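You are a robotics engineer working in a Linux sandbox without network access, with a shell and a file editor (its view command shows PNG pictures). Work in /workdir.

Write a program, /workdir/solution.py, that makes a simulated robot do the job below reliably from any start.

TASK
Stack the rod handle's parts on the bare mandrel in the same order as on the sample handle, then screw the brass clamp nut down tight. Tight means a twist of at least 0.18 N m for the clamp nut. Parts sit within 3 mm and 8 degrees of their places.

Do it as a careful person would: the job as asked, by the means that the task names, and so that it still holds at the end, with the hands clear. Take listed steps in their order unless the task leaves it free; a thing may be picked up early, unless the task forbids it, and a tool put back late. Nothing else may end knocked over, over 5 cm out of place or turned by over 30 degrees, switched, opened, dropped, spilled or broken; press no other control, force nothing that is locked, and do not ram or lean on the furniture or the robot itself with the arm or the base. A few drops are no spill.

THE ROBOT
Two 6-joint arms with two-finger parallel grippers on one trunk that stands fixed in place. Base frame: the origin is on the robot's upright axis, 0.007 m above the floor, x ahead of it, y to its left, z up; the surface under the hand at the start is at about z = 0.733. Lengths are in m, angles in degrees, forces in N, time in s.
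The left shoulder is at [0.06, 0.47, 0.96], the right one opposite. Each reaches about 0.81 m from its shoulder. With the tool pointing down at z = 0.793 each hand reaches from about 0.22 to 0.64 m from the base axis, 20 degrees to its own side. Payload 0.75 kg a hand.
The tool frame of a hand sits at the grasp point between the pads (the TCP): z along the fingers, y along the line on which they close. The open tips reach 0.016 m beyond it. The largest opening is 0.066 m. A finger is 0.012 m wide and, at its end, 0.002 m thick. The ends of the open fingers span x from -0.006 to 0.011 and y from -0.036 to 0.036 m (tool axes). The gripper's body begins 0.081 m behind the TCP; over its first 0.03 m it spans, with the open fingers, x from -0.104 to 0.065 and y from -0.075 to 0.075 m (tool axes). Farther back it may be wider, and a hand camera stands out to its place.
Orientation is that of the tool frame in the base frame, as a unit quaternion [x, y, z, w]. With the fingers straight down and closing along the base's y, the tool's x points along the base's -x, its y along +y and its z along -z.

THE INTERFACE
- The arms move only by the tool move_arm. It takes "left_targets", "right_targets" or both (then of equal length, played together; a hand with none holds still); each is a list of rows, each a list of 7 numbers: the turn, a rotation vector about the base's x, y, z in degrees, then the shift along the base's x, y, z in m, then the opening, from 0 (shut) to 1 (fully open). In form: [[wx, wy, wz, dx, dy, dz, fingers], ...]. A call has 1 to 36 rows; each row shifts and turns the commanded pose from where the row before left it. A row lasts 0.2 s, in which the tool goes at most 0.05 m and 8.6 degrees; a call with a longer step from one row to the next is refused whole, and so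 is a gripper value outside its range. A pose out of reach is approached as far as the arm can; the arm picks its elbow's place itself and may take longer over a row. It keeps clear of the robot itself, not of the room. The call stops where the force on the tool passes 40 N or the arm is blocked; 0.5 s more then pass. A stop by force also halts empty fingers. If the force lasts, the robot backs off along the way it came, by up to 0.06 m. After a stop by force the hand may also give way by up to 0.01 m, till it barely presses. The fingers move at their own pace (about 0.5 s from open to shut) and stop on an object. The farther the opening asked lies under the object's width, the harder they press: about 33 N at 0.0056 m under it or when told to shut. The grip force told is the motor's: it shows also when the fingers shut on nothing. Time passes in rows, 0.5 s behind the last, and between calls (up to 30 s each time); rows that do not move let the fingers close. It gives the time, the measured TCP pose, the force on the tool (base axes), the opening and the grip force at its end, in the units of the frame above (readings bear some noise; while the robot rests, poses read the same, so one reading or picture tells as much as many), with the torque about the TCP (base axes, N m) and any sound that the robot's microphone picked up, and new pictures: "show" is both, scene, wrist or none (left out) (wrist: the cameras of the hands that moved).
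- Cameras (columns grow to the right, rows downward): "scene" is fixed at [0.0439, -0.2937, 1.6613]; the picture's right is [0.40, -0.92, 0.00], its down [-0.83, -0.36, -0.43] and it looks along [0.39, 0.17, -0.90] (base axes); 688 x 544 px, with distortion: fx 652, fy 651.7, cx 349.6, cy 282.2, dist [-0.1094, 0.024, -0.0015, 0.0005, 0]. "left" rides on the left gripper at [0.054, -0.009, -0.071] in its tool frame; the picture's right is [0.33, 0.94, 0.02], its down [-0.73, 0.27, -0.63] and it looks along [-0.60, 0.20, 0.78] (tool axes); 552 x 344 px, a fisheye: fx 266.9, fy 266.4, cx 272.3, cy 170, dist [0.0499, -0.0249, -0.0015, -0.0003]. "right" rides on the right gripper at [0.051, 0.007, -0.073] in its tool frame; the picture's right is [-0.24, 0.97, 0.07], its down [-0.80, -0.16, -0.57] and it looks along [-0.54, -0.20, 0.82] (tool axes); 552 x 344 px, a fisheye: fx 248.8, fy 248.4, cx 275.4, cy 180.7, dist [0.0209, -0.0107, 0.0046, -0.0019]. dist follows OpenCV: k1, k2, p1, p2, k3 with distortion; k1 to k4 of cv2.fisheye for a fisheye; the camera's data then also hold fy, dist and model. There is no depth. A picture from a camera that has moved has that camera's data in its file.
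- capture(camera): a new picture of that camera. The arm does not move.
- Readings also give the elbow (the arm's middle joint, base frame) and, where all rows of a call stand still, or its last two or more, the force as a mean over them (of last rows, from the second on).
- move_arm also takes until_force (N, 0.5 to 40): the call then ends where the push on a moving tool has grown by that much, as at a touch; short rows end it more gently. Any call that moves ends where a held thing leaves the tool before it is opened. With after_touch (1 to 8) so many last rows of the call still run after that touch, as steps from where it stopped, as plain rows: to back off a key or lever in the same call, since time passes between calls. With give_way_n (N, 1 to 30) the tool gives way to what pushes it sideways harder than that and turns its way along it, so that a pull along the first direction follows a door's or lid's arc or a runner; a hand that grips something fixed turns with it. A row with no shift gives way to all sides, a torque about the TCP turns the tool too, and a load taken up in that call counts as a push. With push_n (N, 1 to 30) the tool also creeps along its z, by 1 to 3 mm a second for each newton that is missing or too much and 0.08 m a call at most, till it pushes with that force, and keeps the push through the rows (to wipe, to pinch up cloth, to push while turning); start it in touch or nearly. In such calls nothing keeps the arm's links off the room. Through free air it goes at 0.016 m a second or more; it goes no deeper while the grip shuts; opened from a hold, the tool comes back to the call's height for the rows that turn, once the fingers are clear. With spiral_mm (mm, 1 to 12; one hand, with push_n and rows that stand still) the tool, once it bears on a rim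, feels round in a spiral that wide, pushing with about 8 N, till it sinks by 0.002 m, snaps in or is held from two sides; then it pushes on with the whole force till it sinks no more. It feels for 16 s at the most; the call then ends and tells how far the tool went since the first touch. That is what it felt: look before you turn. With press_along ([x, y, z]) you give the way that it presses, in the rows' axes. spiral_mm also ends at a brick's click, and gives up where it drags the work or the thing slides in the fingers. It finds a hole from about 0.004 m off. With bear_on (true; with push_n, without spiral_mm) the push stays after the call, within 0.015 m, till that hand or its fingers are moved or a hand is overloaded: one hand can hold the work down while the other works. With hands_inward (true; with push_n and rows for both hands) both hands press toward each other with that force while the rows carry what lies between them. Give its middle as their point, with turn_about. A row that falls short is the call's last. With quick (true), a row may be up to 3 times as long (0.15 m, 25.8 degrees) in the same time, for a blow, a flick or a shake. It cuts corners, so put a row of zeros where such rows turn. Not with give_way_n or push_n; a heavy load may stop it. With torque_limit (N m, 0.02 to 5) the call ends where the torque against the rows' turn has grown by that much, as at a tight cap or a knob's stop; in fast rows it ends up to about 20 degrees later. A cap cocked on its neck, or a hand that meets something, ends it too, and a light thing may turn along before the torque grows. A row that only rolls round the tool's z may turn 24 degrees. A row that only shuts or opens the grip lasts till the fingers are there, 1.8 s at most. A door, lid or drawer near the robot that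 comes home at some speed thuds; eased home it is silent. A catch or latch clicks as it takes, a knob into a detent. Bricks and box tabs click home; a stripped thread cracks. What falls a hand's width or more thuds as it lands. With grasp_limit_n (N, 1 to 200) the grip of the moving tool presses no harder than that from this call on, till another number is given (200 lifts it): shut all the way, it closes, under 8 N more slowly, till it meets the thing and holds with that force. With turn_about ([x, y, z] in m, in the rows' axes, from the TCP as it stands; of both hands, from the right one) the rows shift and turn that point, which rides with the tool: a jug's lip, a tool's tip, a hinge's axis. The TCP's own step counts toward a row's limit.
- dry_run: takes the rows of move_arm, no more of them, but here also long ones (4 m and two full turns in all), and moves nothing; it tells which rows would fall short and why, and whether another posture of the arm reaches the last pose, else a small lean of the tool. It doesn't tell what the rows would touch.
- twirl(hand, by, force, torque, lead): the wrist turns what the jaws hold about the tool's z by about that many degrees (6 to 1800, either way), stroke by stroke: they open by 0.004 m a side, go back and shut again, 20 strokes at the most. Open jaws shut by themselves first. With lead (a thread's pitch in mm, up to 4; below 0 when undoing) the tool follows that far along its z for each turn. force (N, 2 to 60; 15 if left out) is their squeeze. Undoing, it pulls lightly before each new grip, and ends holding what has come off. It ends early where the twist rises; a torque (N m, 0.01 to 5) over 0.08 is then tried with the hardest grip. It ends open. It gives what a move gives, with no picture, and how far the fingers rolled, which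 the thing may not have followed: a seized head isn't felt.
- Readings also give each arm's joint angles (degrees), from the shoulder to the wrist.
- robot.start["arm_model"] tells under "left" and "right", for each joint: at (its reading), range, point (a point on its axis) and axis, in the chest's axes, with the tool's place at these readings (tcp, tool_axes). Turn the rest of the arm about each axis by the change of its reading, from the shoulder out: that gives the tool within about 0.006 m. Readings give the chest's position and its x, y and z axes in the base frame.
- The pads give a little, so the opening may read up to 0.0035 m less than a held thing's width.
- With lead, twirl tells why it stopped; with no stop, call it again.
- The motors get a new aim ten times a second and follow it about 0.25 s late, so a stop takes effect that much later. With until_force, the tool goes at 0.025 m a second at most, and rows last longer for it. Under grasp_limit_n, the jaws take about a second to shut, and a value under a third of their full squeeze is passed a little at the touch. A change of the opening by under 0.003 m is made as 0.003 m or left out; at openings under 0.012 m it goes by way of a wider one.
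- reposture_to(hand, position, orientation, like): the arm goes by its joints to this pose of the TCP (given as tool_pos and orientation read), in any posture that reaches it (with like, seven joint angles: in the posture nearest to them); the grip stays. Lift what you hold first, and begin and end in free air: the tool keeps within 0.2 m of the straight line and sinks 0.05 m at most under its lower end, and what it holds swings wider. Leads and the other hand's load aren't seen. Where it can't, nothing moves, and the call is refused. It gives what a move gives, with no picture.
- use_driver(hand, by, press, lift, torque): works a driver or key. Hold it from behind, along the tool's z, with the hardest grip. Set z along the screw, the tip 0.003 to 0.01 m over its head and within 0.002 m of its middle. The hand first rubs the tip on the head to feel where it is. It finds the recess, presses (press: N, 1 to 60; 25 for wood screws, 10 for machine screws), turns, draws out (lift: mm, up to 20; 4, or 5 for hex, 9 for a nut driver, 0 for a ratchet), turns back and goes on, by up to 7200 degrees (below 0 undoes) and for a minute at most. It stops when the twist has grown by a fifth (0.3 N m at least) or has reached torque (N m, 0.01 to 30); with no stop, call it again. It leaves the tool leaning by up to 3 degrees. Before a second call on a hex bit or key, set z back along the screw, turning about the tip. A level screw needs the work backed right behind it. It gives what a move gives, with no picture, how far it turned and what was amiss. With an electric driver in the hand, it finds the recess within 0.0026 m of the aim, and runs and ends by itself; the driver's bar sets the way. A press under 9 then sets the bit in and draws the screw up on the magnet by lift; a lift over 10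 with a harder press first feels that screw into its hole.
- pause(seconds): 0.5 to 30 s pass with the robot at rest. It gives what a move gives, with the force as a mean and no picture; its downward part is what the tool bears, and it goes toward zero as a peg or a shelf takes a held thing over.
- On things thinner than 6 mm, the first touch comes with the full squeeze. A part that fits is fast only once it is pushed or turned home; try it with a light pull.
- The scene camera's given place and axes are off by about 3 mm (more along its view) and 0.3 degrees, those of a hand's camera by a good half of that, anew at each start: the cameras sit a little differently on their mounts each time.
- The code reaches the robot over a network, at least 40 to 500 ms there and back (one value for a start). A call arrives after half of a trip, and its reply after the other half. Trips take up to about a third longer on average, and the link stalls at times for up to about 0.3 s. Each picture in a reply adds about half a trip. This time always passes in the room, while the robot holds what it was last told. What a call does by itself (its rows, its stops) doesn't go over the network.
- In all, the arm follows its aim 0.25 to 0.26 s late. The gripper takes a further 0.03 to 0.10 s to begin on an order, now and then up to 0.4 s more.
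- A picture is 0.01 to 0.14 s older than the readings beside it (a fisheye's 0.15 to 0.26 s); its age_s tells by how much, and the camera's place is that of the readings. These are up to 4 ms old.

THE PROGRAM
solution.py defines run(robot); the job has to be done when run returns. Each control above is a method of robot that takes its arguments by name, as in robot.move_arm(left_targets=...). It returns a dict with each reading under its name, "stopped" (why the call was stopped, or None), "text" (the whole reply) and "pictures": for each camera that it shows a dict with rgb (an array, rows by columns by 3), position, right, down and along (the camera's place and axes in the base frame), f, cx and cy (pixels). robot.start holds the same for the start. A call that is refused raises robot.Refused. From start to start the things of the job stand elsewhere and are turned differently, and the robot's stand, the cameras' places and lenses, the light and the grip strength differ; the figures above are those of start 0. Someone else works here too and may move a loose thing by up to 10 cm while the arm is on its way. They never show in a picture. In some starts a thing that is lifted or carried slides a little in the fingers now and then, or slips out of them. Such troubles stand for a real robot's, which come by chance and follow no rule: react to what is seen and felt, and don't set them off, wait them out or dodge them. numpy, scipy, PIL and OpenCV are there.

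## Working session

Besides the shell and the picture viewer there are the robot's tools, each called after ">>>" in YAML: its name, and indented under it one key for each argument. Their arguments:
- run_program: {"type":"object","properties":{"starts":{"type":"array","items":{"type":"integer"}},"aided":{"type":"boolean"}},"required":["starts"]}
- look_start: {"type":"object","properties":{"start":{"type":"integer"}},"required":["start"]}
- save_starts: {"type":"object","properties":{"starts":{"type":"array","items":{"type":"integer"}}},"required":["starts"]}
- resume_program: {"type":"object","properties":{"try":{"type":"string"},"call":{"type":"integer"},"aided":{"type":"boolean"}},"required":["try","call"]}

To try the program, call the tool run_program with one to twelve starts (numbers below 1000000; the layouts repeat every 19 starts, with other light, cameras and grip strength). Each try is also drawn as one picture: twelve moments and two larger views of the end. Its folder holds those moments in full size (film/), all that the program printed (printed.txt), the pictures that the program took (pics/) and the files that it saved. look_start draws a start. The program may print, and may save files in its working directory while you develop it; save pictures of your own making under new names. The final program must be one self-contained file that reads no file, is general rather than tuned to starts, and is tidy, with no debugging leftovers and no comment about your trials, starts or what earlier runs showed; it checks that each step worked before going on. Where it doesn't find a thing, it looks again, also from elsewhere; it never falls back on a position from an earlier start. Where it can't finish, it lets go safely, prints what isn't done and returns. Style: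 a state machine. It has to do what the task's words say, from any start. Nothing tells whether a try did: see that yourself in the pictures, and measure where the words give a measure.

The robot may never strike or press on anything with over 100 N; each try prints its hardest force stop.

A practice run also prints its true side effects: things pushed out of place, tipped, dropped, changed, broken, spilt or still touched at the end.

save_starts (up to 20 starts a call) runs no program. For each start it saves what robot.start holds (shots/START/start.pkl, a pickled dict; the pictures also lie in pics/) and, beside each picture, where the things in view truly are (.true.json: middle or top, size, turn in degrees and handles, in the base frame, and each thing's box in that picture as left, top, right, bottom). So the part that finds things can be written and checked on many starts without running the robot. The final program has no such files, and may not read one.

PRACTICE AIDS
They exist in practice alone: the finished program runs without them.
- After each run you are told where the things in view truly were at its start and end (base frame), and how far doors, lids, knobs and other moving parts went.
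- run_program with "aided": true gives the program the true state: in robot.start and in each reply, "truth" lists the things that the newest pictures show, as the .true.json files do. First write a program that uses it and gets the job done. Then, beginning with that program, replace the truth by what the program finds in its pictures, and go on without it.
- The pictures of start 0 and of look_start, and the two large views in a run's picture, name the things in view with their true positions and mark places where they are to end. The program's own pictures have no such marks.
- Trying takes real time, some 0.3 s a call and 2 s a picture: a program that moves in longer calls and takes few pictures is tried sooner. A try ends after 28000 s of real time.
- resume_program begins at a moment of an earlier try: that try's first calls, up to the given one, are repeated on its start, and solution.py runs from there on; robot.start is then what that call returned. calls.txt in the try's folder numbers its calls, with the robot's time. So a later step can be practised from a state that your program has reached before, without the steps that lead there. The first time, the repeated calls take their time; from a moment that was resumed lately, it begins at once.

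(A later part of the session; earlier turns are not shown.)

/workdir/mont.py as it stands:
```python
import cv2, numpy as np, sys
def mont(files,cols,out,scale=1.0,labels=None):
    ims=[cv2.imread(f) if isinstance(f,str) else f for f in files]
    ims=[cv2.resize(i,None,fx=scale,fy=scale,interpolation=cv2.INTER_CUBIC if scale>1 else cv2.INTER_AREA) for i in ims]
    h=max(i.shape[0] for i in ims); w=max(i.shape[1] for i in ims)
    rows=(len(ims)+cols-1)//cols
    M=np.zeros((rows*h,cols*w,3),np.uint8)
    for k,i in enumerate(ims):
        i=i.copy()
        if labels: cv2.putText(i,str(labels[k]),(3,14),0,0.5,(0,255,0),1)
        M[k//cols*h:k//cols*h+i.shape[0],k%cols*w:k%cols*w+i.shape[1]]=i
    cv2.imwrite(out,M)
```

View /workdir/v/a.png

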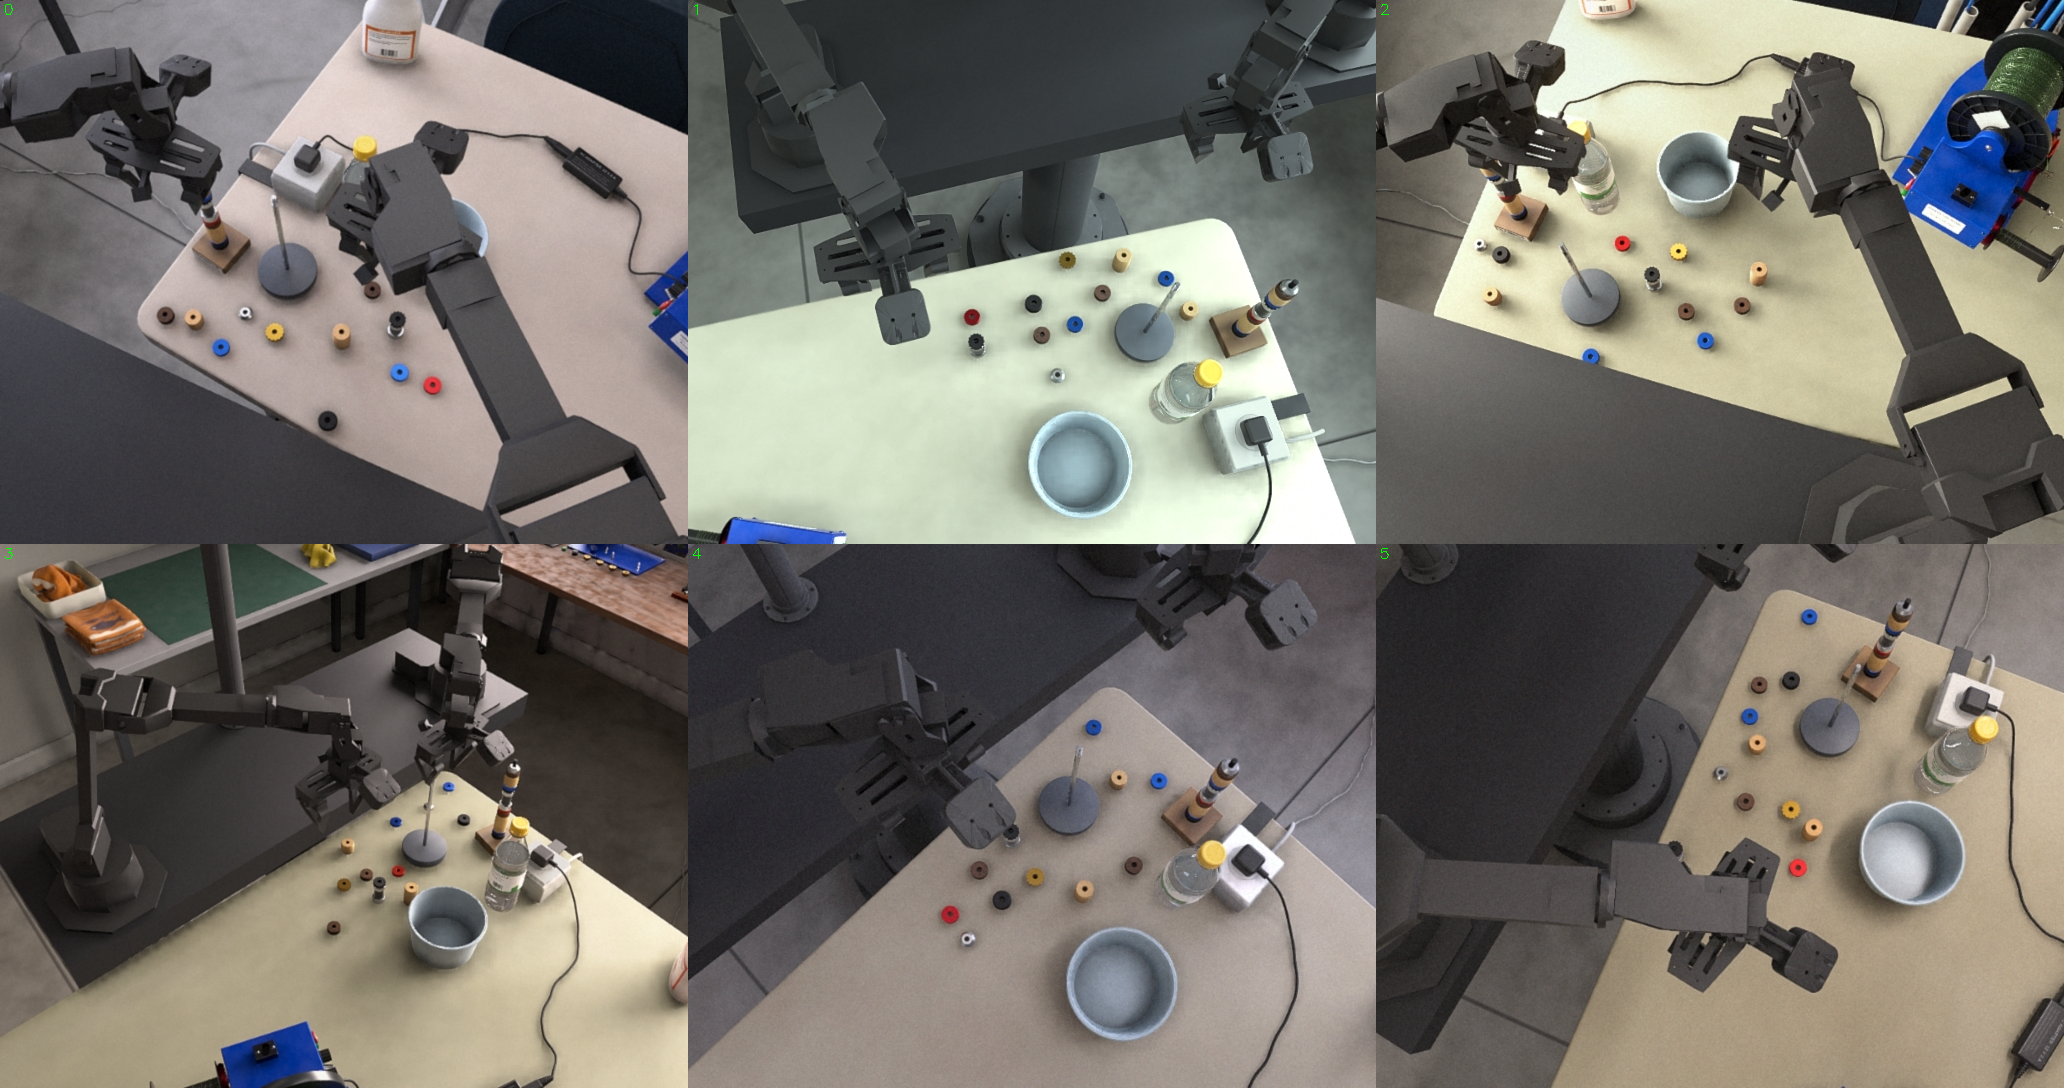

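View /workdir/v/b.png

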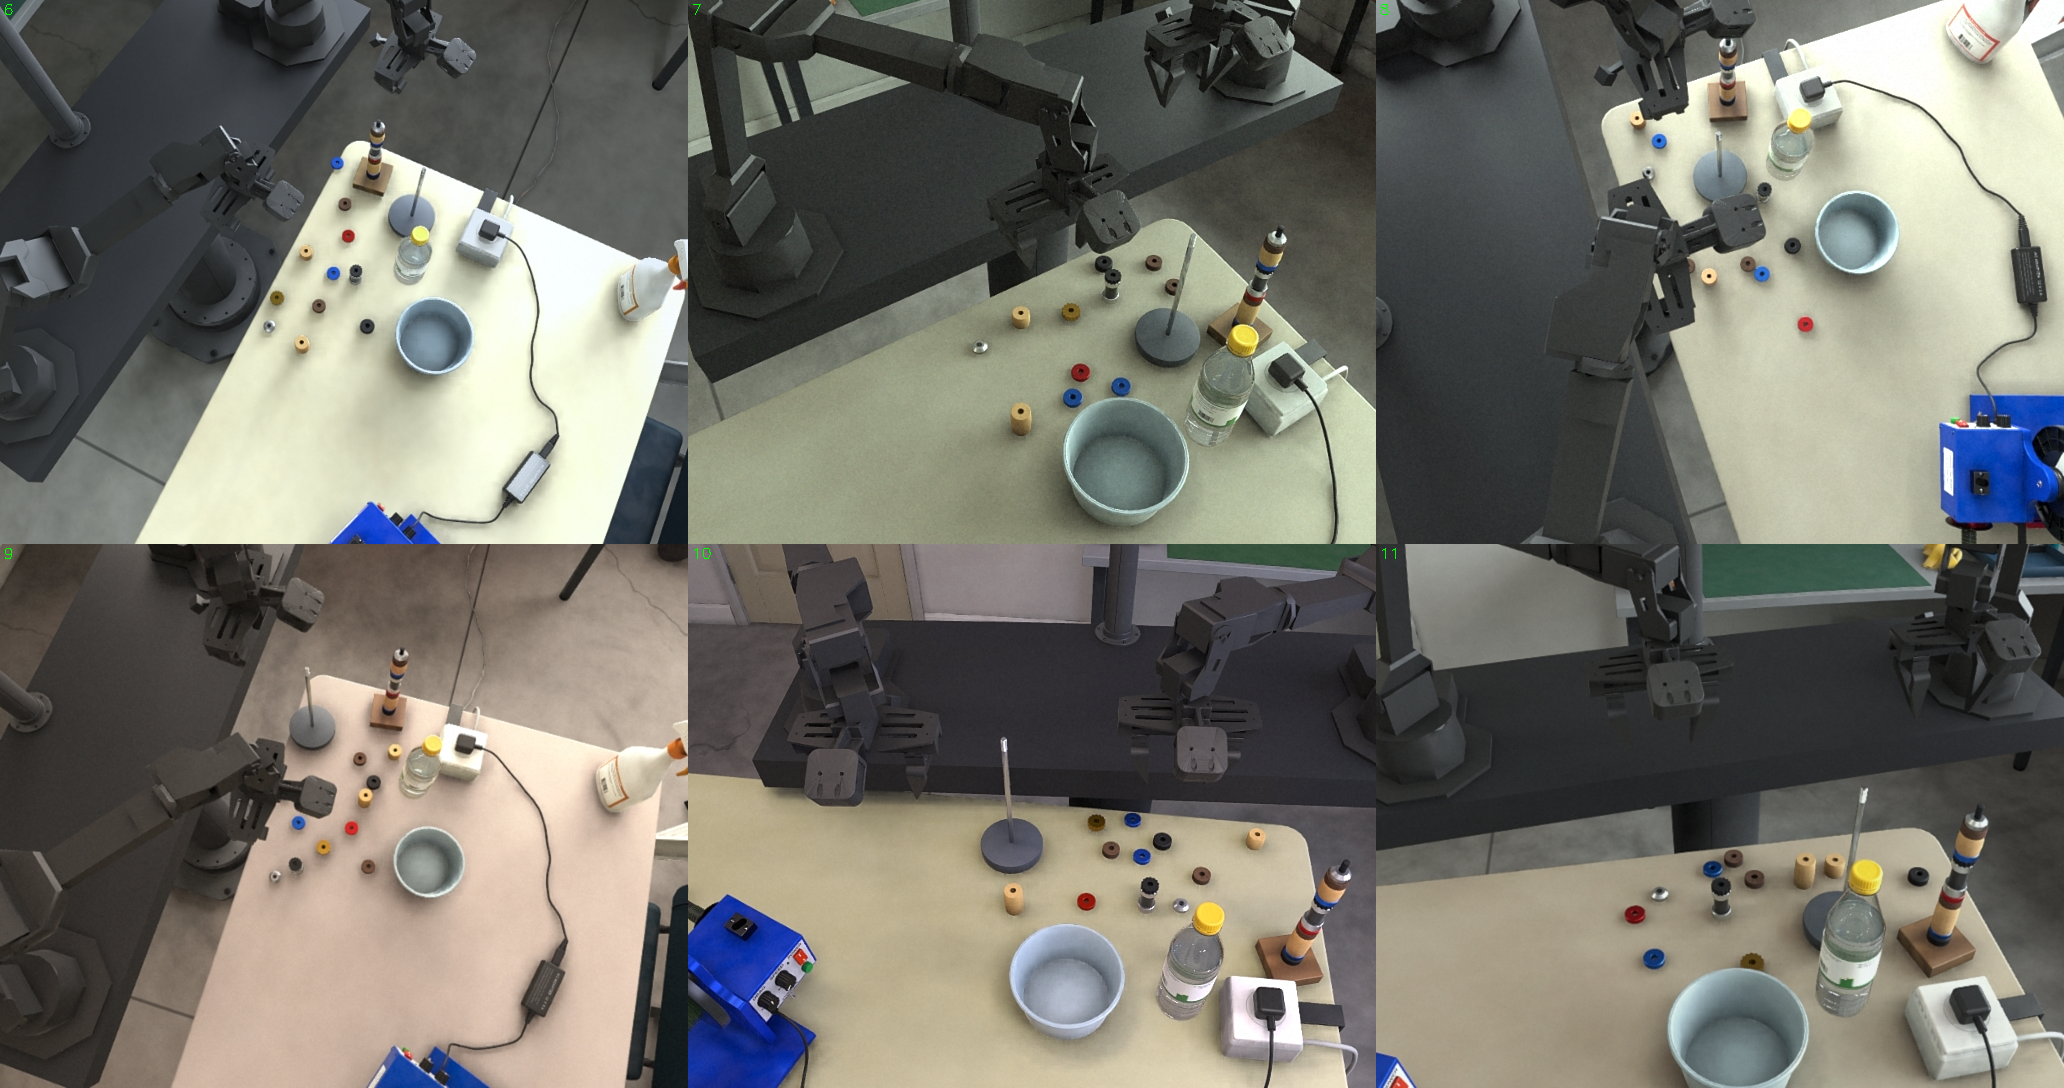

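View /workdir/v/c.png

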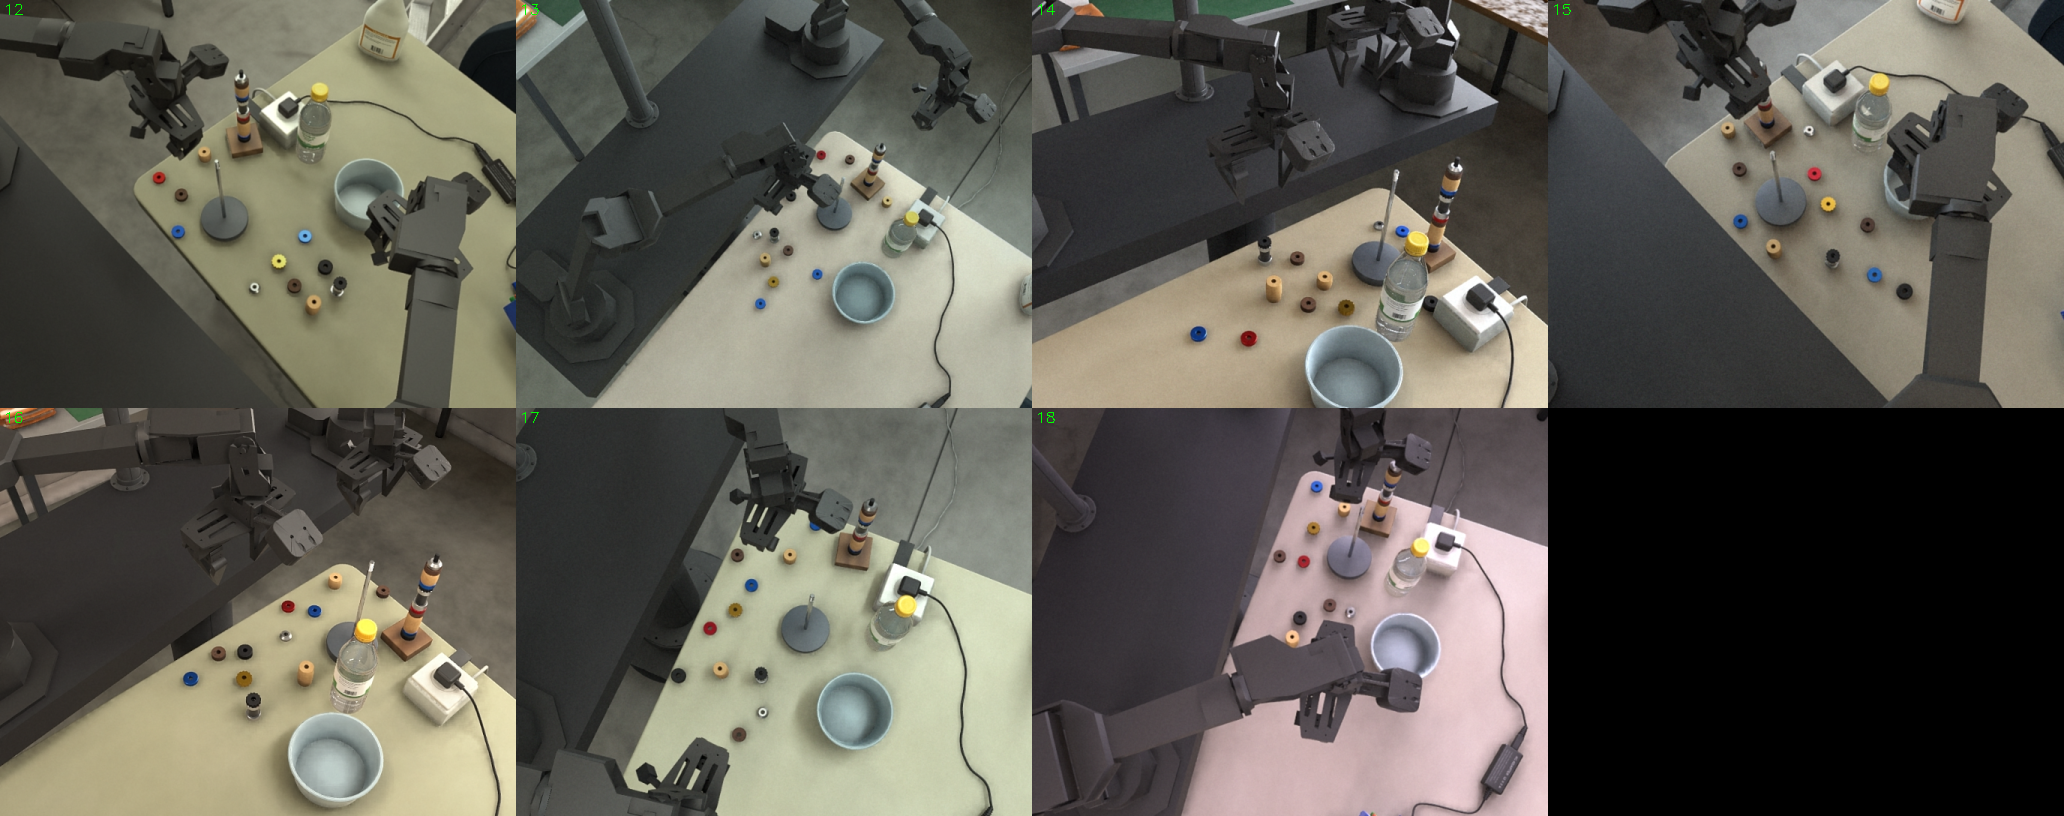

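```bash
cd /workdir; cat > dump.py <<'E'
import pickle, json, numpy as np
import matplotlib
E
python3 dump.py; cat > dump.py <<'E'
import pickle, json, numpy as np, cv2
from mont import mont
ims=[]
for i in range(19):
    s=pickle.load(open(f'shots/{i}/start.pkl','rb'))
    T={}
    for c in ['scene','left','right']:
        t=json.load(open(f'shots/{i}/pics/000_{c}.true.json'))
        for x in t['things']:
            if 'size' not in x: print('   nosize',x); continue
            T.setdefault((x['name'],tuple(x['centre'])),(x,[]))[1].append(c[0])
    print('---',i,s['left_tool_pos'],s['right_tool_pos'],'shoulders',s['arm_model']['left']['point'][1],s['arm_model']['right']['point'][1],s['chest position'],'cam',np.round(s['pictures']['scene']['position'],2),s['pictures']['scene']['f'],s['pictures']['scene']['rgb'].shape)
    im=np.full((500,420,3),255,np.uint8)
    P=lambda x,y:(int(210-(y+0.08)*700),int(500-(x-0.1)*700))
    for g in np.arange(-0.4,0.8,0.1):
        cv2.line(im,P(g,-1),P(g,1),(220,220,220)); cv2.line(im,P(-1,g),P(1,g),(220,220,220) if abs(g)>1e-6 else (150,150,150))
    for x,c in T.values():
        cv2.circle(im,P(*x['centre'][:2]),int(x['size'][0]*350),(0,0,0),1)
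        cv2.putText(im,x['name'][:7],P(*x['centre'][:2]),0,0.35,(200,0,0),1)
        if x['name'] in('mandrel stand','sample rod handle','water bottle') or x['tilt']: print(f"{x['name']:20s}",x['centre'],x['size'],x['yaw'],x['tilt'],x['foot_top_z'],''.join(c))
    print([ (x['name'][:6],x['size'][0],x['size'][2]) for x,c in T.values() if x['size'][0]<0.031])
    ims.append(im)
mont(ims,5,'v/a.png',1,list(range(19)))
E
python3 dump.py
```

```text
--- 0 [0.346, 0.0763, 0.9964] [0.3519, -0.2254, 1.0186] shoulders [0.06, 0.47, 0.0] [0.06, -0.47, 0.0] [-0.0001, -0.0001, 0.96] cam [ 0.04 -0.29  1.66] 652.0 (544, 688, 3)
mandrel stand        [0.412, -0.026, 0.845] [0.093, 0.093, 0.225] -83.0 0 [0.733, 0.958] slr
sample rod handle    [0.409, 0.091, 0.847] [0.067, 0.067, 0.228] -101.0 0 [0.733, 0.961] slr
water bottle         [0.541, -0.097, 0.839] [0.064, 0.064, 0.213] -94.0 0 [0.733, 0.946] slr
[('butt r', 0.028, 0.013), ('trim r', 0.026, 0.007), ('long c', 0.026, 0.045), ('burl r', 0.026, 0.011), ('trim r', 0.026, 0.007), ('rod re', 0.024, 0.056), ('trim r', 0.026, 0.007), ('short ', 0.026, 0.024), ('burl r', 0.026, 0.011), ('windin', 0.022, 0.009), ('clamp ', 0.027, 0.014)]
   nosize {'name': 'power switch', 'centre': [0.686, -0.524, 0.841], 'handles': [[0.687, -0.521, 0.842]], 'moves': 'turns', 'axis': [0.93, -0.38, 0.0], 'pivot': [0.685, -0.527, 0.84], 'now': 12.0, 'shut_open': [-12.0, 12.0], 'box': [145, 544, 156, 556]}
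   nosize {'name': 'power switch', 'centre': [0.686, -0.524, 0.841], 'handles': [[0.687, -0.521, 0.842]], 'moves': 'turns', 'axis': [0.93, -0.38, 0.0], 'pivot': [0.685, -0.527, 0.84], 'now': 12.0, 'shut_open': [-12.0, 12.0]}
   nosize {'name': 'power switch', 'centre': [0.686, -0.524, 0.841], 'handles': [[0.687, -0.521, 0.842]], 'moves': 'turns', 'axis': [0.93, -0.38, 0.0], 'pivot': [0.685, -0.527, 0.84], 'now': 12.0, 'shut_open': [-12.0, 12.0], 'box': [255, 272, 261, 285]}
--- 1 [0.3436, 0.0844, 0.9919] [0.412, -0.3642, 0.9982] shoulders [0.06, 0.47, 0.0] [0.06, -0.47, 0.0] [0.0001, 0.0002, 0.9599] cam [ 0.7  -0.3   1.69] 620.9 (544, 688, 3)
mandrel stand        [0.495, -0.032, 0.851] [0.093, 0.093, 0.224] -100.0 0 [0.739, 0.963] slr
sample rod handle    [0.531, 0.113, 0.853] [0.067, 0.067, 0.227] -87.0 0 [0.739, 0.966] slr
water bottle         [0.608, -0.029, 0.845] [0.064, 0.064, 0.213] -99.0 0 [0.739, 0.952] slr
[('butt r', 0.028, 0.013), ('trim r', 0.026, 0.007), ('long c', 0.026, 0.045), ('burl r', 0.026, 0.011), ('trim r', 0.026, 0.007), ('rod re', 0.024, 0.056), ('trim r', 0.026, 0.007), ('short ', 0.026, 0.024), ('burl r', 0.026, 0.011), ('windin', 0.022, 0.009), ('clamp ', 0.027, 0.014)]
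--- 2 [0.3476, 0.0692, 1.0157] [0.3929, -0.2488, 1.0439] shoulders [0.06, 0.47, 0.0] [0.06, -0.47, 0.0] [0.0001, -0.0, 0.96] cam [ 0.03 -0.26  1.71] 649.2 (544, 688, 3)
mandrel stand        [0.291, 0.022, 0.843] [0.093, 0.093, 0.226] -55.0 0 [0.73, 0.956] slr
water bottle         [0.465, 0.068, 0.837] [0.064, 0.064, 0.213] -45.0 0 [0.73, 0.943] slr
sample rod handle    [0.393, 0.184, 0.845] [0.067, 0.067, 0.229] -95.0 0 [0.73, 0.959] slr
[('butt r', 0.028, 0.013), ('trim r', 0.026, 0.007), ('long c', 0.027, 0.045), ('burl r', 0.026, 0.011), ('trim r', 0.026, 0.007), ('rod re', 0.024, 0.056), ('trim r', 0.026, 0.007), ('short ', 0.027, 0.024), ('burl r', 0.026, 0.011), ('windin', 0.022, 0.009), ('clamp ', 0.027, 0.014)]
--- 3 [0.3404, 0.0961, 0.9713] [0.3249, -0.1412, 1.0054] shoulders [0.06, 0.47, 0.0] [0.06, -0.47, 0.0] [0.0, 0.0, 0.9601] cam [ 0.93 -0.65  1.8 ] 675.9 (544, 688, 3)
mandrel stand        [0.326, 0.091, 0.861] [0.093, 0.093, 0.224] -179.0 0 [0.749, 0.973] slr
sample rod handle    [0.408, 0.226, 0.863] [0.067, 0.067, 0.227] -102.0 0 [0.749, 0.976] slr
water bottle         [0.514, 0.112, 0.856] [0.064, 0.064, 0.213] -112.0 0 [0.749, 0.962] slr
[('butt r', 0.028, 0.013), ('trim r', 0.026, 0.007), ('long c', 0.026, 0.044), ('burl r', 0.026, 0.011), ('trim r', 0.026, 0.007), ('rod re', 0.024, 0.056), ('trim r', 0.026, 0.007), ('short ', 0.026, 0.024), ('burl r', 0.026, 0.011), ('windin', 0.022, 0.009), ('clamp ', 0.027, 0.014)]
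--- 4 [0.3188, 0.2709, 1.089] [0.2851, -0.0534, 1.063] shoulders [0.06, 0.47, 0.0] [0.06, -0.47, 0.0] [-0.0, 0.0, 0.9599] cam [ 0.53 -0.12  1.66] 636.7 (544, 688, 3)
mandrel stand        [0.321, 0.133, 0.849] [0.093, 0.093, 0.225] -163.0 0 [0.736, 0.961] slr
sample rod handle    [0.456, 0.266, 0.85] [0.067, 0.067, 0.228] -87.0 0 [0.736, 0.964] slr
water bottle         [0.521, 0.168, 0.843] [0.064, 0.064, 0.213] -21.0 0 [0.736, 0.949] slr
[('butt r', 0.028, 0.013), ('trim r', 0.026, 0.007), ('long c', 0.026, 0.045), ('burl r', 0.026, 0.011), ('trim r', 0.026, 0.007), ('rod re', 0.024, 0.056), ('trim r', 0.026, 0.007), ('short ', 0.026, 0.024), ('burl r', 0.026, 0.011), ('windin', 0.022, 0.009), ('clamp ', 0.027, 0.014)]
   nosize {'name': 'power switch', 'centre': [0.702, -0.372, 0.835], 'handles': [[0.703, -0.369, 0.836]], 'moves': 'turns', 'axis': [0.97, -0.24, 0.0], 'pivot': [0.702, -0.374, 0.834], 'now': 12.0, 'shut_open': [-12.0, 12.0]}
   nosize {'name': 'jog button', 'centre': [0.703, -0.37, 0.809], 'handles': [[0.704, -0.366, 0.809]], 'moves': 'slides', 'axis': [-0.24, -0.97, 0.0], 'now': -0.0, 'shut_open': [0.0, 0.004], 'box': [477, 544, 487, 549]}
   nosize {'name': 'speed dial', 'centre': [0.736, -0.374, 0.834], 'handles': [[0.736, -0.373, 0.834]], 'moves': 'turns', 'axis': [-0.24, -0.97, 0.0], 'pivot': [0.734, -0.383, 0.834], 'now': 0.0, 'shut_open': [0.0, 240.0]}
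   nosize {'name': 'power switch', 'centre': [0.702, -0.372, 0.835], 'handles': [[0.703, -0.369, 0.836]], 'moves': 'turns', 'axis': [0.97, -0.24, 0.0], 'pivot': [0.702, -0.374, 0.834], 'now': 12.0, 'shut_open': [-12.0, 12.0]}
   nosize {'name': 'jog button', 'centre': [0.703, -0.37, 0.809], 'handles': [[0.704, -0.366, 0.809]], 'moves': 'slides', 'axis': [-0.24, -0.97, 0.0], 'now': -0.0, 'shut_open': [0.0, 0.004]}
   nosize {'name': 'speed dial', 'centre': [0.736, -0.374, 0.834], 'handles': [[0.736, -0.373, 0.834]], 'moves': 'turns', 'axis': [-0.24, -0.97, 0.0], 'pivot': [0.734, -0.383, 0.834], 'now': 0.0, 'shut_open': [0.0, 240.0]}
   nosize {'name': 'power switch', 'centre': [0.702, -0.372, 0.835], 'handles': [[0.703, -0.369, 0.836]], 'moves': 'turns', 'axis': [0.97, -0.24, 0.0], 'pivot': [0.702, -0.374, 0.834], 'now': 12.0, 'shut_open': [-12.0, 12.0], 'box': [263, 260, 270, 276]}
   nosize {'name': 'jog button', 'centre': [0.703, -0.37, 0.809], 'handles': [[0.704, -0.366, 0.809]], 'moves': 'slides', 'axis': [-0.24, -0.97, 0.0], 'now': -0.0, 'shut_open': [0.0, 0.004], 'box': [265, 249, 271, 259]}
   nosize {'name': 'speed dial', 'centre': [0.736, -0.374, 0.834], 'handles': [[0.736, -0.373, 0.834]], 'moves': 'turns', 'axis': [-0.24, -0.97, 0.0], 'pivot': [0.734, -0.383, 0.834], 'now': 0.0, 'shut_open': [0.0, 240.0], 'box': [266, 273, 279, 286]}
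--- 5 [0.2812, 0.0719, 1.0794] [0.4392, -0.2684, 0.9752] shoulders [0.06, 0.47, 0.0] [0.06, -0.47, 0.0] [-0.0001, -0.0003, 0.9601] cam [ 0.46 -0.33  1.72] 675.1 (544, 688, 3)
mandrel stand        [0.445, 0.085, 0.845] [0.093, 0.093, 0.224] -88.0 0 [0.733, 0.957] slr
sample rod handle    [0.462, 0.199, 0.846] [0.067, 0.067, 0.227] -98.0 0 [0.733, 0.96] slr
[('butt r', 0.028, 0.013), ('trim r', 0.026, 0.007), ('long c', 0.026, 0.045), ('burl r', 0.026, 0.011), ('trim r', 0.026, 0.007), ('rod re', 0.024, 0.056), ('trim r', 0.026, 0.007), ('short ', 0.026, 0.024), ('burl r', 0.026, 0.011), ('windin', 0.022, 0.009), ('clamp ', 0.027, 0.014)]
--- 6 [0.393, 0.332, 1.0691] [0.2894, -0.0164, 1.0349] shoulders [0.06, 0.47, 0.0] [0.06, -0.47, 0.0] [0.0001, 0.0, 0.9598] cam [ 0.66 -0.31  2.06] 666.9 (544, 688, 3)
mandrel stand        [0.497, 0.237, 0.86] [0.098, 0.098, 0.238] -103.0 0 [0.741, 0.979] slr
sample rod handle    [0.379, 0.277, 0.861] [0.071, 0.071, 0.241] -77.0 0 [0.741, 0.981] slr
water bottle         [0.552, 0.132, 0.847] [0.064, 0.064, 0.213] -83.0 0 [0.741, 0.954] slr
[('butt r', 0.029, 0.014), ('trim r', 0.028, 0.008), ('long c', 0.028, 0.047), ('burl r', 0.028, 0.012), ('trim r', 0.028, 0.008), ('rod re', 0.026, 0.059), ('trim r', 0.028, 0.008), ('short ', 0.028, 0.026), ('burl r', 0.028, 0.012), ('windin', 0.024, 0.01), ('clamp ', 0.029, 0.015)]
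--- 7 [0.2779, 0.0855, 1.0547] [0.3768, -0.1818, 0.9944] shoulders [0.06, 0.47, 0.0] [0.06, -0.47, 0.0] [-0.0002, 0.0002, 0.9599] cam [ 0.8  -0.46  1.56] 669.2 (544, 688, 3)
mandrel stand        [0.428, -0.012, 0.859] [0.095, 0.095, 0.229] -84.0 0 [0.744, 0.974] slr
water bottle         [0.566, -0.051, 0.851] [0.064, 0.064, 0.213] -99.0 0 [0.744, 0.957] slr
sample rod handle    [0.475, 0.088, 0.86] [0.068, 0.068, 0.232] -82.0 0 [0.744, 0.976] slr
[('butt r', 0.028, 0.013), ('trim r', 0.027, 0.008), ('long c', 0.027, 0.045), ('burl r', 0.027, 0.011), ('trim r', 0.027, 0.008), ('rod re', 0.025, 0.057), ('trim r', 0.027, 0.008), ('short ', 0.027, 0.025), ('burl r', 0.027, 0.011), ('windin', 0.023, 0.009), ('clamp ', 0.028, 0.014)]
--- 8 [0.3302, 0.1292, 1.0468] [0.2747, -0.0935, 1.0624] shoulders [0.06, 0.47, 0.0] [0.06, -0.47, 0.0] [0.0001, 0.0, 0.9601] cam [ 0.32 -0.18  1.69] 562.5 (544, 688, 3)
mandrel stand        [0.395, 0.076, 0.85] [0.093, 0.093, 0.225] 86.0 0 [0.738, 0.963] slr
sample rod handle    [0.449, 0.203, 0.852] [0.067, 0.067, 0.228] -104.0 0 [0.738, 0.965] slr
water bottle         [0.51, 0.066, 0.844] [0.064, 0.064, 0.213] -77.0 0 [0.738, 0.951] slr
[('butt r', 0.028, 0.013), ('trim r', 0.026, 0.007), ('long c', 0.026, 0.045), ('burl r', 0.026, 0.011), ('trim r', 0.026, 0.007), ('rod re', 0.024, 0.056), ('trim r', 0.026, 0.007), ('short ', 0.026, 0.024), ('burl r', 0.026, 0.011), ('windin', 0.022, 0.009), ('clamp ', 0.027, 0.014)]
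--- 9 [0.2647, 0.1188, 1.0888] [0.3431, -0.0863, 0.9685] shoulders [0.06, 0.47, 0.0] [0.06, -0.47, 0.0] [-0.0001, -0.0002, 0.9602] cam [ 0.51 -0.26  1.7 ] 477.1 (544, 688, 3)
mandrel stand        [0.335, 0.164, 0.865] [0.099, 0.099, 0.24] 124.0 0 [0.746, 0.985] slr
water bottle         [0.575, 0.104, 0.852] [0.064, 0.064, 0.213] -124.0 0 [0.746, 0.959] slr
sample rod handle    [0.481, 0.246, 0.867] [0.071, 0.071, 0.243] -82.0 0 [0.746, 0.988] slr
[('butt r', 0.03, 0.014), ('trim r', 0.028, 0.008), ('long c', 0.028, 0.048), ('burl r', 0.028, 0.012), ('trim r', 0.028, 0.008), ('rod re', 0.026, 0.059), ('trim r', 0.028, 0.008), ('short ', 0.028, 0.026), ('burl r', 0.028, 0.012), ('windin', 0.024, 0.01), ('clamp ', 0.029, 0.015)]
   nosize {'name': 'power switch', 'centre': [0.527, -0.408, 0.844], 'handles': [[0.528, -0.405, 0.844]], 'moves': 'turns', 'axis': [0.91, -0.41, 0.0], 'pivot': [0.526, -0.41, 0.843], 'now': 12.0, 'shut_open': [-12.0, 12.0], 'box': [104, 404, 120, 422]}
   nosize {'name': 'jog button', 'centre': [0.528, -0.406, 0.817], 'handles': [[0.529, -0.402, 0.817]], 'moves': 'slides', 'axis': [-0.41, -0.91, 0.0], 'now': -0.0, 'shut_open': [0.0, 0.004], 'box': [113, 417, 125, 430]}
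   nosize {'name': 'power switch', 'centre': [0.527, -0.408, 0.844], 'handles': [[0.528, -0.405, 0.844]], 'moves': 'turns', 'axis': [0.91, -0.41, 0.0], 'pivot': [0.526, -0.41, 0.843], 'now': 12.0, 'shut_open': [-12.0, 12.0]}
   nosize {'name': 'jog button', 'centre': [0.528, -0.406, 0.817], 'handles': [[0.529, -0.402, 0.817]], 'moves': 'slides', 'axis': [-0.41, -0.91, 0.0], 'now': -0.0, 'shut_open': [0.0, 0.004]}
   nosize {'name': 'power switch', 'centre': [0.527, -0.408, 0.844], 'handles': [[0.528, -0.405, 0.844]], 'moves': 'turns', 'axis': [0.91, -0.41, 0.0], 'pivot': [0.526, -0.41, 0.843], 'now': 12.0, 'shut_open': [-12.0, 12.0], 'box': [220, 178, 230, 195]}
   nosize {'name': 'jog button', 'centre': [0.528, -0.406, 0.817], 'handles': [[0.529, -0.402, 0.817]], 'moves': 'slides', 'axis': [-0.41, -0.91, 0.0], 'now': -0.0, 'shut_open': [0.0, 0.004], 'box': [225, 169, 234, 181]}
--- 10 [0.3516, 0.0447, 1.0071] [0.4058, -0.2885, 1.0215] shoulders [0.06, 0.47, 0.0] [0.06, -0.47, 0.0] [-0.0001, -0.0, 0.9602] cam [ 0.88 -0.08  1.54] 631.5 (544, 688, 3)
mandrel stand        [0.268, -0.17, 0.86] [0.098, 0.098, 0.237] 179.0 0 [0.741, 0.978] slr
water bottle         [0.511, 0.075, 0.848] [0.064, 0.064, 0.213] -109.0 0 [0.741, 0.954] slr
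[('butt r', 0.029, 0.014), ('trim r', 0.027, 0.008), ('long c', 0.028, 0.047), ('burl r', 0.027, 0.012), ('trim r', 0.027, 0.008), ('rod re', 0.025, 0.059), ('trim r', 0.027, 0.008), ('short ', 0.028, 0.025), ('burl r', 0.027, 0.012), ('windin', 0.023, 0.01), ('clamp ', 0.028, 0.015)]
--- 11 [0.3731, 0.1905, 1.0262] [0.3287, -0.1314, 1.0014] shoulders [0.06, 0.47, 0.0] [0.06, -0.47, 0.0] [0.0002, 0.0, 0.9602] cam [ 0.97 -0.22  1.43] 675.9 (544, 688, 3)
mandrel stand        [0.446, 0.065, 0.864] [0.098, 0.098, 0.237] -96.0 0 [0.745, 0.982] slr
sample rod handle    [0.507, 0.171, 0.865] [0.071, 0.071, 0.24] -79.0 0 [0.745, 0.985] slr
water bottle         [0.545, 0.03, 0.851] [0.064, 0.064, 0.213] -116.0 0 [0.745, 0.958] slr
[('butt r', 0.029, 0.014), ('trim r', 0.027, 0.008), ('long c', 0.028, 0.047), ('burl r', 0.027, 0.012), ('trim r', 0.027, 0.008), ('rod re', 0.025, 0.059), ('trim r', 0.027, 0.008), ('short ', 0.028, 0.025), ('burl r', 0.027, 0.012), ('windin', 0.024, 0.01), ('clamp ', 0.029, 0.015)]
   nosize {'name': 'power switch', 'centre': [0.604, -0.457, 0.834], 'handles': [[0.605, -0.454, 0.834]], 'moves': 'turns', 'axis': [0.91, -0.42, 0.0], 'pivot': [0.603, -0.459, 0.833], 'now': 12.0, 'shut_open': [-12.0, 12.0], 'box': [685, 389, 701, 398]}
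   nosize {'name': 'jog button', 'centre': [0.604, -0.456, 0.808], 'handles': [[0.606, -0.452, 0.808]], 'moves': 'slides', 'axis': [-0.42, -0.91, 0.0], 'now': -0.0, 'shut_open': [0.0, 0.004], 'box': [679, 394, 688, 403]}
   nosize {'name': 'power switch', 'centre': [0.604, -0.457, 0.834], 'handles': [[0.605, -0.454, 0.834]], 'moves': 'turns', 'axis': [0.91, -0.42, 0.0], 'pivot': [0.603, -0.459, 0.833], 'now': 12.0, 'shut_open': [-12.0, 12.0]}
   nosize {'name': 'jog button', 'centre': [0.604, -0.456, 0.808], 'handles': [[0.606, -0.452, 0.808]], 'moves': 'slides', 'axis': [-0.42, -0.91, 0.0], 'now': -0.0, 'shut_open': [0.0, 0.004]}
   nosize {'name': 'power switch', 'centre': [0.604, -0.457, 0.834], 'handles': [[0.605, -0.454, 0.834]], 'moves': 'turns', 'axis': [0.91, -0.42, 0.0], 'pivot': [0.603, -0.459, 0.833], 'now': 12.0, 'shut_open': [-12.0, 12.0], 'box': [193, 238, 202, 254]}
   nosize {'name': 'jog button', 'centre': [0.604, -0.456, 0.808], 'handles': [[0.606, -0.452, 0.808]], 'moves': 'slides', 'axis': [-0.42, -0.91, 0.0], 'now': -0.0, 'shut_open': [0.0, 0.004], 'box': [199, 228, 207, 237]}
--- 12 [0.3334, 0.1186, 1.0035] [0.4256, -0.2747, 0.9871] shoulders [0.06, 0.47, 0.0] [0.06, -0.47, 0.0] [-0.0001, 0.0001, 0.96] cam [ 0.11 -0.3   1.68] 682.7 (544, 688, 3)
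mandrel stand        [0.371, 0.053, 0.848] [0.096, 0.096, 0.233] -99.0 0 [0.732, 0.964] slr
sample rod handle    [0.532, 0.16, 0.849] [0.069, 0.069, 0.236] -123.0 0 [0.732, 0.967] slr
[('butt r', 0.029, 0.013), ('trim r', 0.027, 0.008), ('long c', 0.027, 0.046), ('burl r', 0.027, 0.012), ('trim r', 0.027, 0.008), ('rod re', 0.025, 0.058), ('trim r', 0.027, 0.008), ('short ', 0.027, 0.025), ('burl r', 0.027, 0.012), ('windin', 0.023, 0.01), ('clamp ', 0.028, 0.014)]
--- 13 [0.4325, 0.3305, 1.0078] [0.2863, -0.0447, 1.0442] shoulders [0.06, 0.47, 0.0] [0.06, -0.47, 0.0] [-0.0, 0.0002, 0.96] cam [ 0.54 -0.39  2.  ] 689.5 (544, 688, 3)
mandrel stand        [0.35, 0.106, 0.843] [0.093, 0.093, 0.225] -54.0 0 [0.731, 0.956] slr
sample rod handle    [0.374, 0.231, 0.845] [0.067, 0.067, 0.228] -100.0 0 [0.731, 0.958] slr
water bottle         [0.524, 0.121, 0.837] [0.064, 0.064, 0.213] -28.0 0 [0.731, 0.944] slr
[('butt r', 0.028, 0.013), ('trim r', 0.026, 0.007), ('long c', 0.026, 0.045), ('burl r', 0.026, 0.011), ('trim r', 0.026, 0.007), ('rod re', 0.024, 0.056), ('trim r', 0.026, 0.007), ('short ', 0.026, 0.024), ('burl r', 0.026, 0.011), ('windin', 0.022, 0.009), ('clamp ', 0.027, 0.014)]
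--- 14 [0.2695, 0.1083, 1.0763] [0.3323, -0.1213, 1.0067] shoulders [0.06, 0.47, 0.0] [0.06, -0.47, 0.0] [-0.0002, -0.0, 0.9602] cam [ 0.83 -0.39  1.49] 710.4 (544, 688, 3)
mandrel stand        [0.372, 0.097, 0.856] [0.095, 0.095, 0.23] -68.0 0 [0.741, 0.971] slr
water bottle         [0.492, 0.039, 0.848] [0.064, 0.064, 0.213] -75.0 0 [0.741, 0.954] slr
sample rod handle    [0.4, 0.201, 0.858] [0.068, 0.068, 0.233] -88.0 0 [0.741, 0.974] slr
[('butt r', 0.029, 0.013), ('trim r', 0.027, 0.008), ('long c', 0.027, 0.046), ('burl r', 0.027, 0.011), ('trim r', 0.027, 0.008), ('rod re', 0.025, 0.057), ('trim r', 0.027, 0.008), ('short ', 0.027, 0.025), ('burl r', 0.027, 0.011), ('windin', 0.023, 0.01), ('clamp ', 0.028, 0.014)]
--- 15 [0.2854, 0.0506, 1.0403] [0.3799, -0.2411, 1.0394] shoulders [0.06, 0.47, 0.0] [0.06, -0.47, 0.0] [0.0001, 0.0, 0.96] cam [ 0.11 -0.3   1.67] 696.4 (544, 688, 3)
mandrel stand        [0.295, -0.025, 0.852] [0.095, 0.095, 0.23] 104.0 0 [0.737, 0.967] slr
sample rod handle    [0.386, 0.111, 0.854] [0.068, 0.068, 0.232] -94.0 0 [0.737, 0.97] slr
water bottle         [0.505, -0.045, 0.844] [0.064, 0.064, 0.213] -114.0 0 [0.737, 0.95] slr
[('butt r', 0.028, 0.013), ('trim r', 0.027, 0.008), ('long c', 0.027, 0.046), ('burl r', 0.027, 0.011), ('trim r', 0.027, 0.008), ('rod re', 0.025, 0.057), ('trim r', 0.027, 0.008), ('short ', 0.027, 0.025), ('burl r', 0.027, 0.011), ('windin', 0.023, 0.009), ('clamp ', 0.028, 0.014)]
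--- 16 [0.3292, 0.1303, 1.0173] [0.3229, -0.1466, 1.0593] shoulders [0.06, 0.47, 0.0] [0.06, -0.47, 0.0] [0.0, -0.0002, 0.96] cam [ 0.69 -0.47  1.56] 696.4 (544, 688, 3)
mandrel stand        [0.402, 0.064, 0.85] [0.098, 0.098, 0.238] 85.0 0 [0.73, 0.969] slr
sample rod handle    [0.468, 0.153, 0.851] [0.071, 0.071, 0.241] -100.0 0 [0.73, 0.972] slr
water bottle         [0.469, -0.029, 0.837] [0.064, 0.064, 0.213] -88.0 0 [0.73, 0.943] slr
[('butt r', 0.03, 0.014), ('trim r', 0.028, 0.008), ('long c', 0.028, 0.047), ('burl r', 0.028, 0.012), ('trim r', 0.028, 0.008), ('rod re', 0.026, 0.059), ('trim r', 0.028, 0.008), ('short ', 0.028, 0.026), ('burl r', 0.028, 0.012), ('windin', 0.024, 0.01), ('clamp ', 0.029, 0.015)]
--- 17 [0.3528, 0.0298, 0.961] [0.4219, -0.3893, 1.0442] shoulders [0.06, 0.47, 0.0] [0.06, -0.47, 0.0] [-0.0, 0.0, 0.9602] cam [ 0.5  -0.3   1.71] 682.7 (544, 688, 3)
mandrel stand        [0.45, -0.062, 0.853] [0.093, 0.093, 0.224] -11.0 0 [0.741, 0.965] slr
sample rod handle    [0.478, 0.125, 0.854] [0.067, 0.067, 0.227] -77.0 0 [0.741, 0.968] slr
water bottle         [0.589, -0.014, 0.847] [0.064, 0.064, 0.213] -84.0 0 [0.741, 0.954] slr
[('butt r', 0.028, 0.013), ('trim r', 0.026, 0.007), ('long c', 0.026, 0.045), ('burl r', 0.026, 0.011), ('trim r', 0.026, 0.007), ('rod re', 0.024, 0.056), ('trim r', 0.026, 0.007), ('short ', 0.026, 0.024), ('burl r', 0.026, 0.011), ('windin', 0.022, 0.009), ('clamp ', 0.027, 0.014)]
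--- 18 [0.34, 0.0999, 0.9986] [0.3742, -0.2639, 1.0481] shoulders [0.06, 0.47, 0.0] [0.06, -0.47, 0.0] [-0.0001, 0.0001, 0.96] cam [ 0.36 -0.35  1.72] 624.3 (544, 688, 3)
mandrel stand        [0.38, 0.075, 0.852] [0.1, 0.1, 0.242] -116.0 0 [0.731, 0.973] slr
sample rod handle    [0.425, 0.187, 0.853] [0.072, 0.072, 0.245] -94.0 0 [0.731, 0.976] slr
water bottle         [0.499, 0.041, 0.837] [0.064, 0.064, 0.213] -94.0 0 [0.731, 0.944] slr
[('butt r', 0.03, 0.014), ('trim r', 0.028, 0.008), ('long c', 0.028, 0.048), ('burl r', 0.028, 0.012), ('trim r', 0.028, 0.008), ('rod re', 0.026, 0.06), ('trim r', 0.028, 0.008), ('short ', 0.028, 0.026), ('burl r', 0.028, 0.012), ('windin', 0.024, 0.01), ('clamp ', 0.029, 0.015)]Traceback (most recent call last):
  File "/workdir/dump.py", line 2, in <module>
    import matplotlib
ModuleNotFoundError: No module named 'matplotlib'
```

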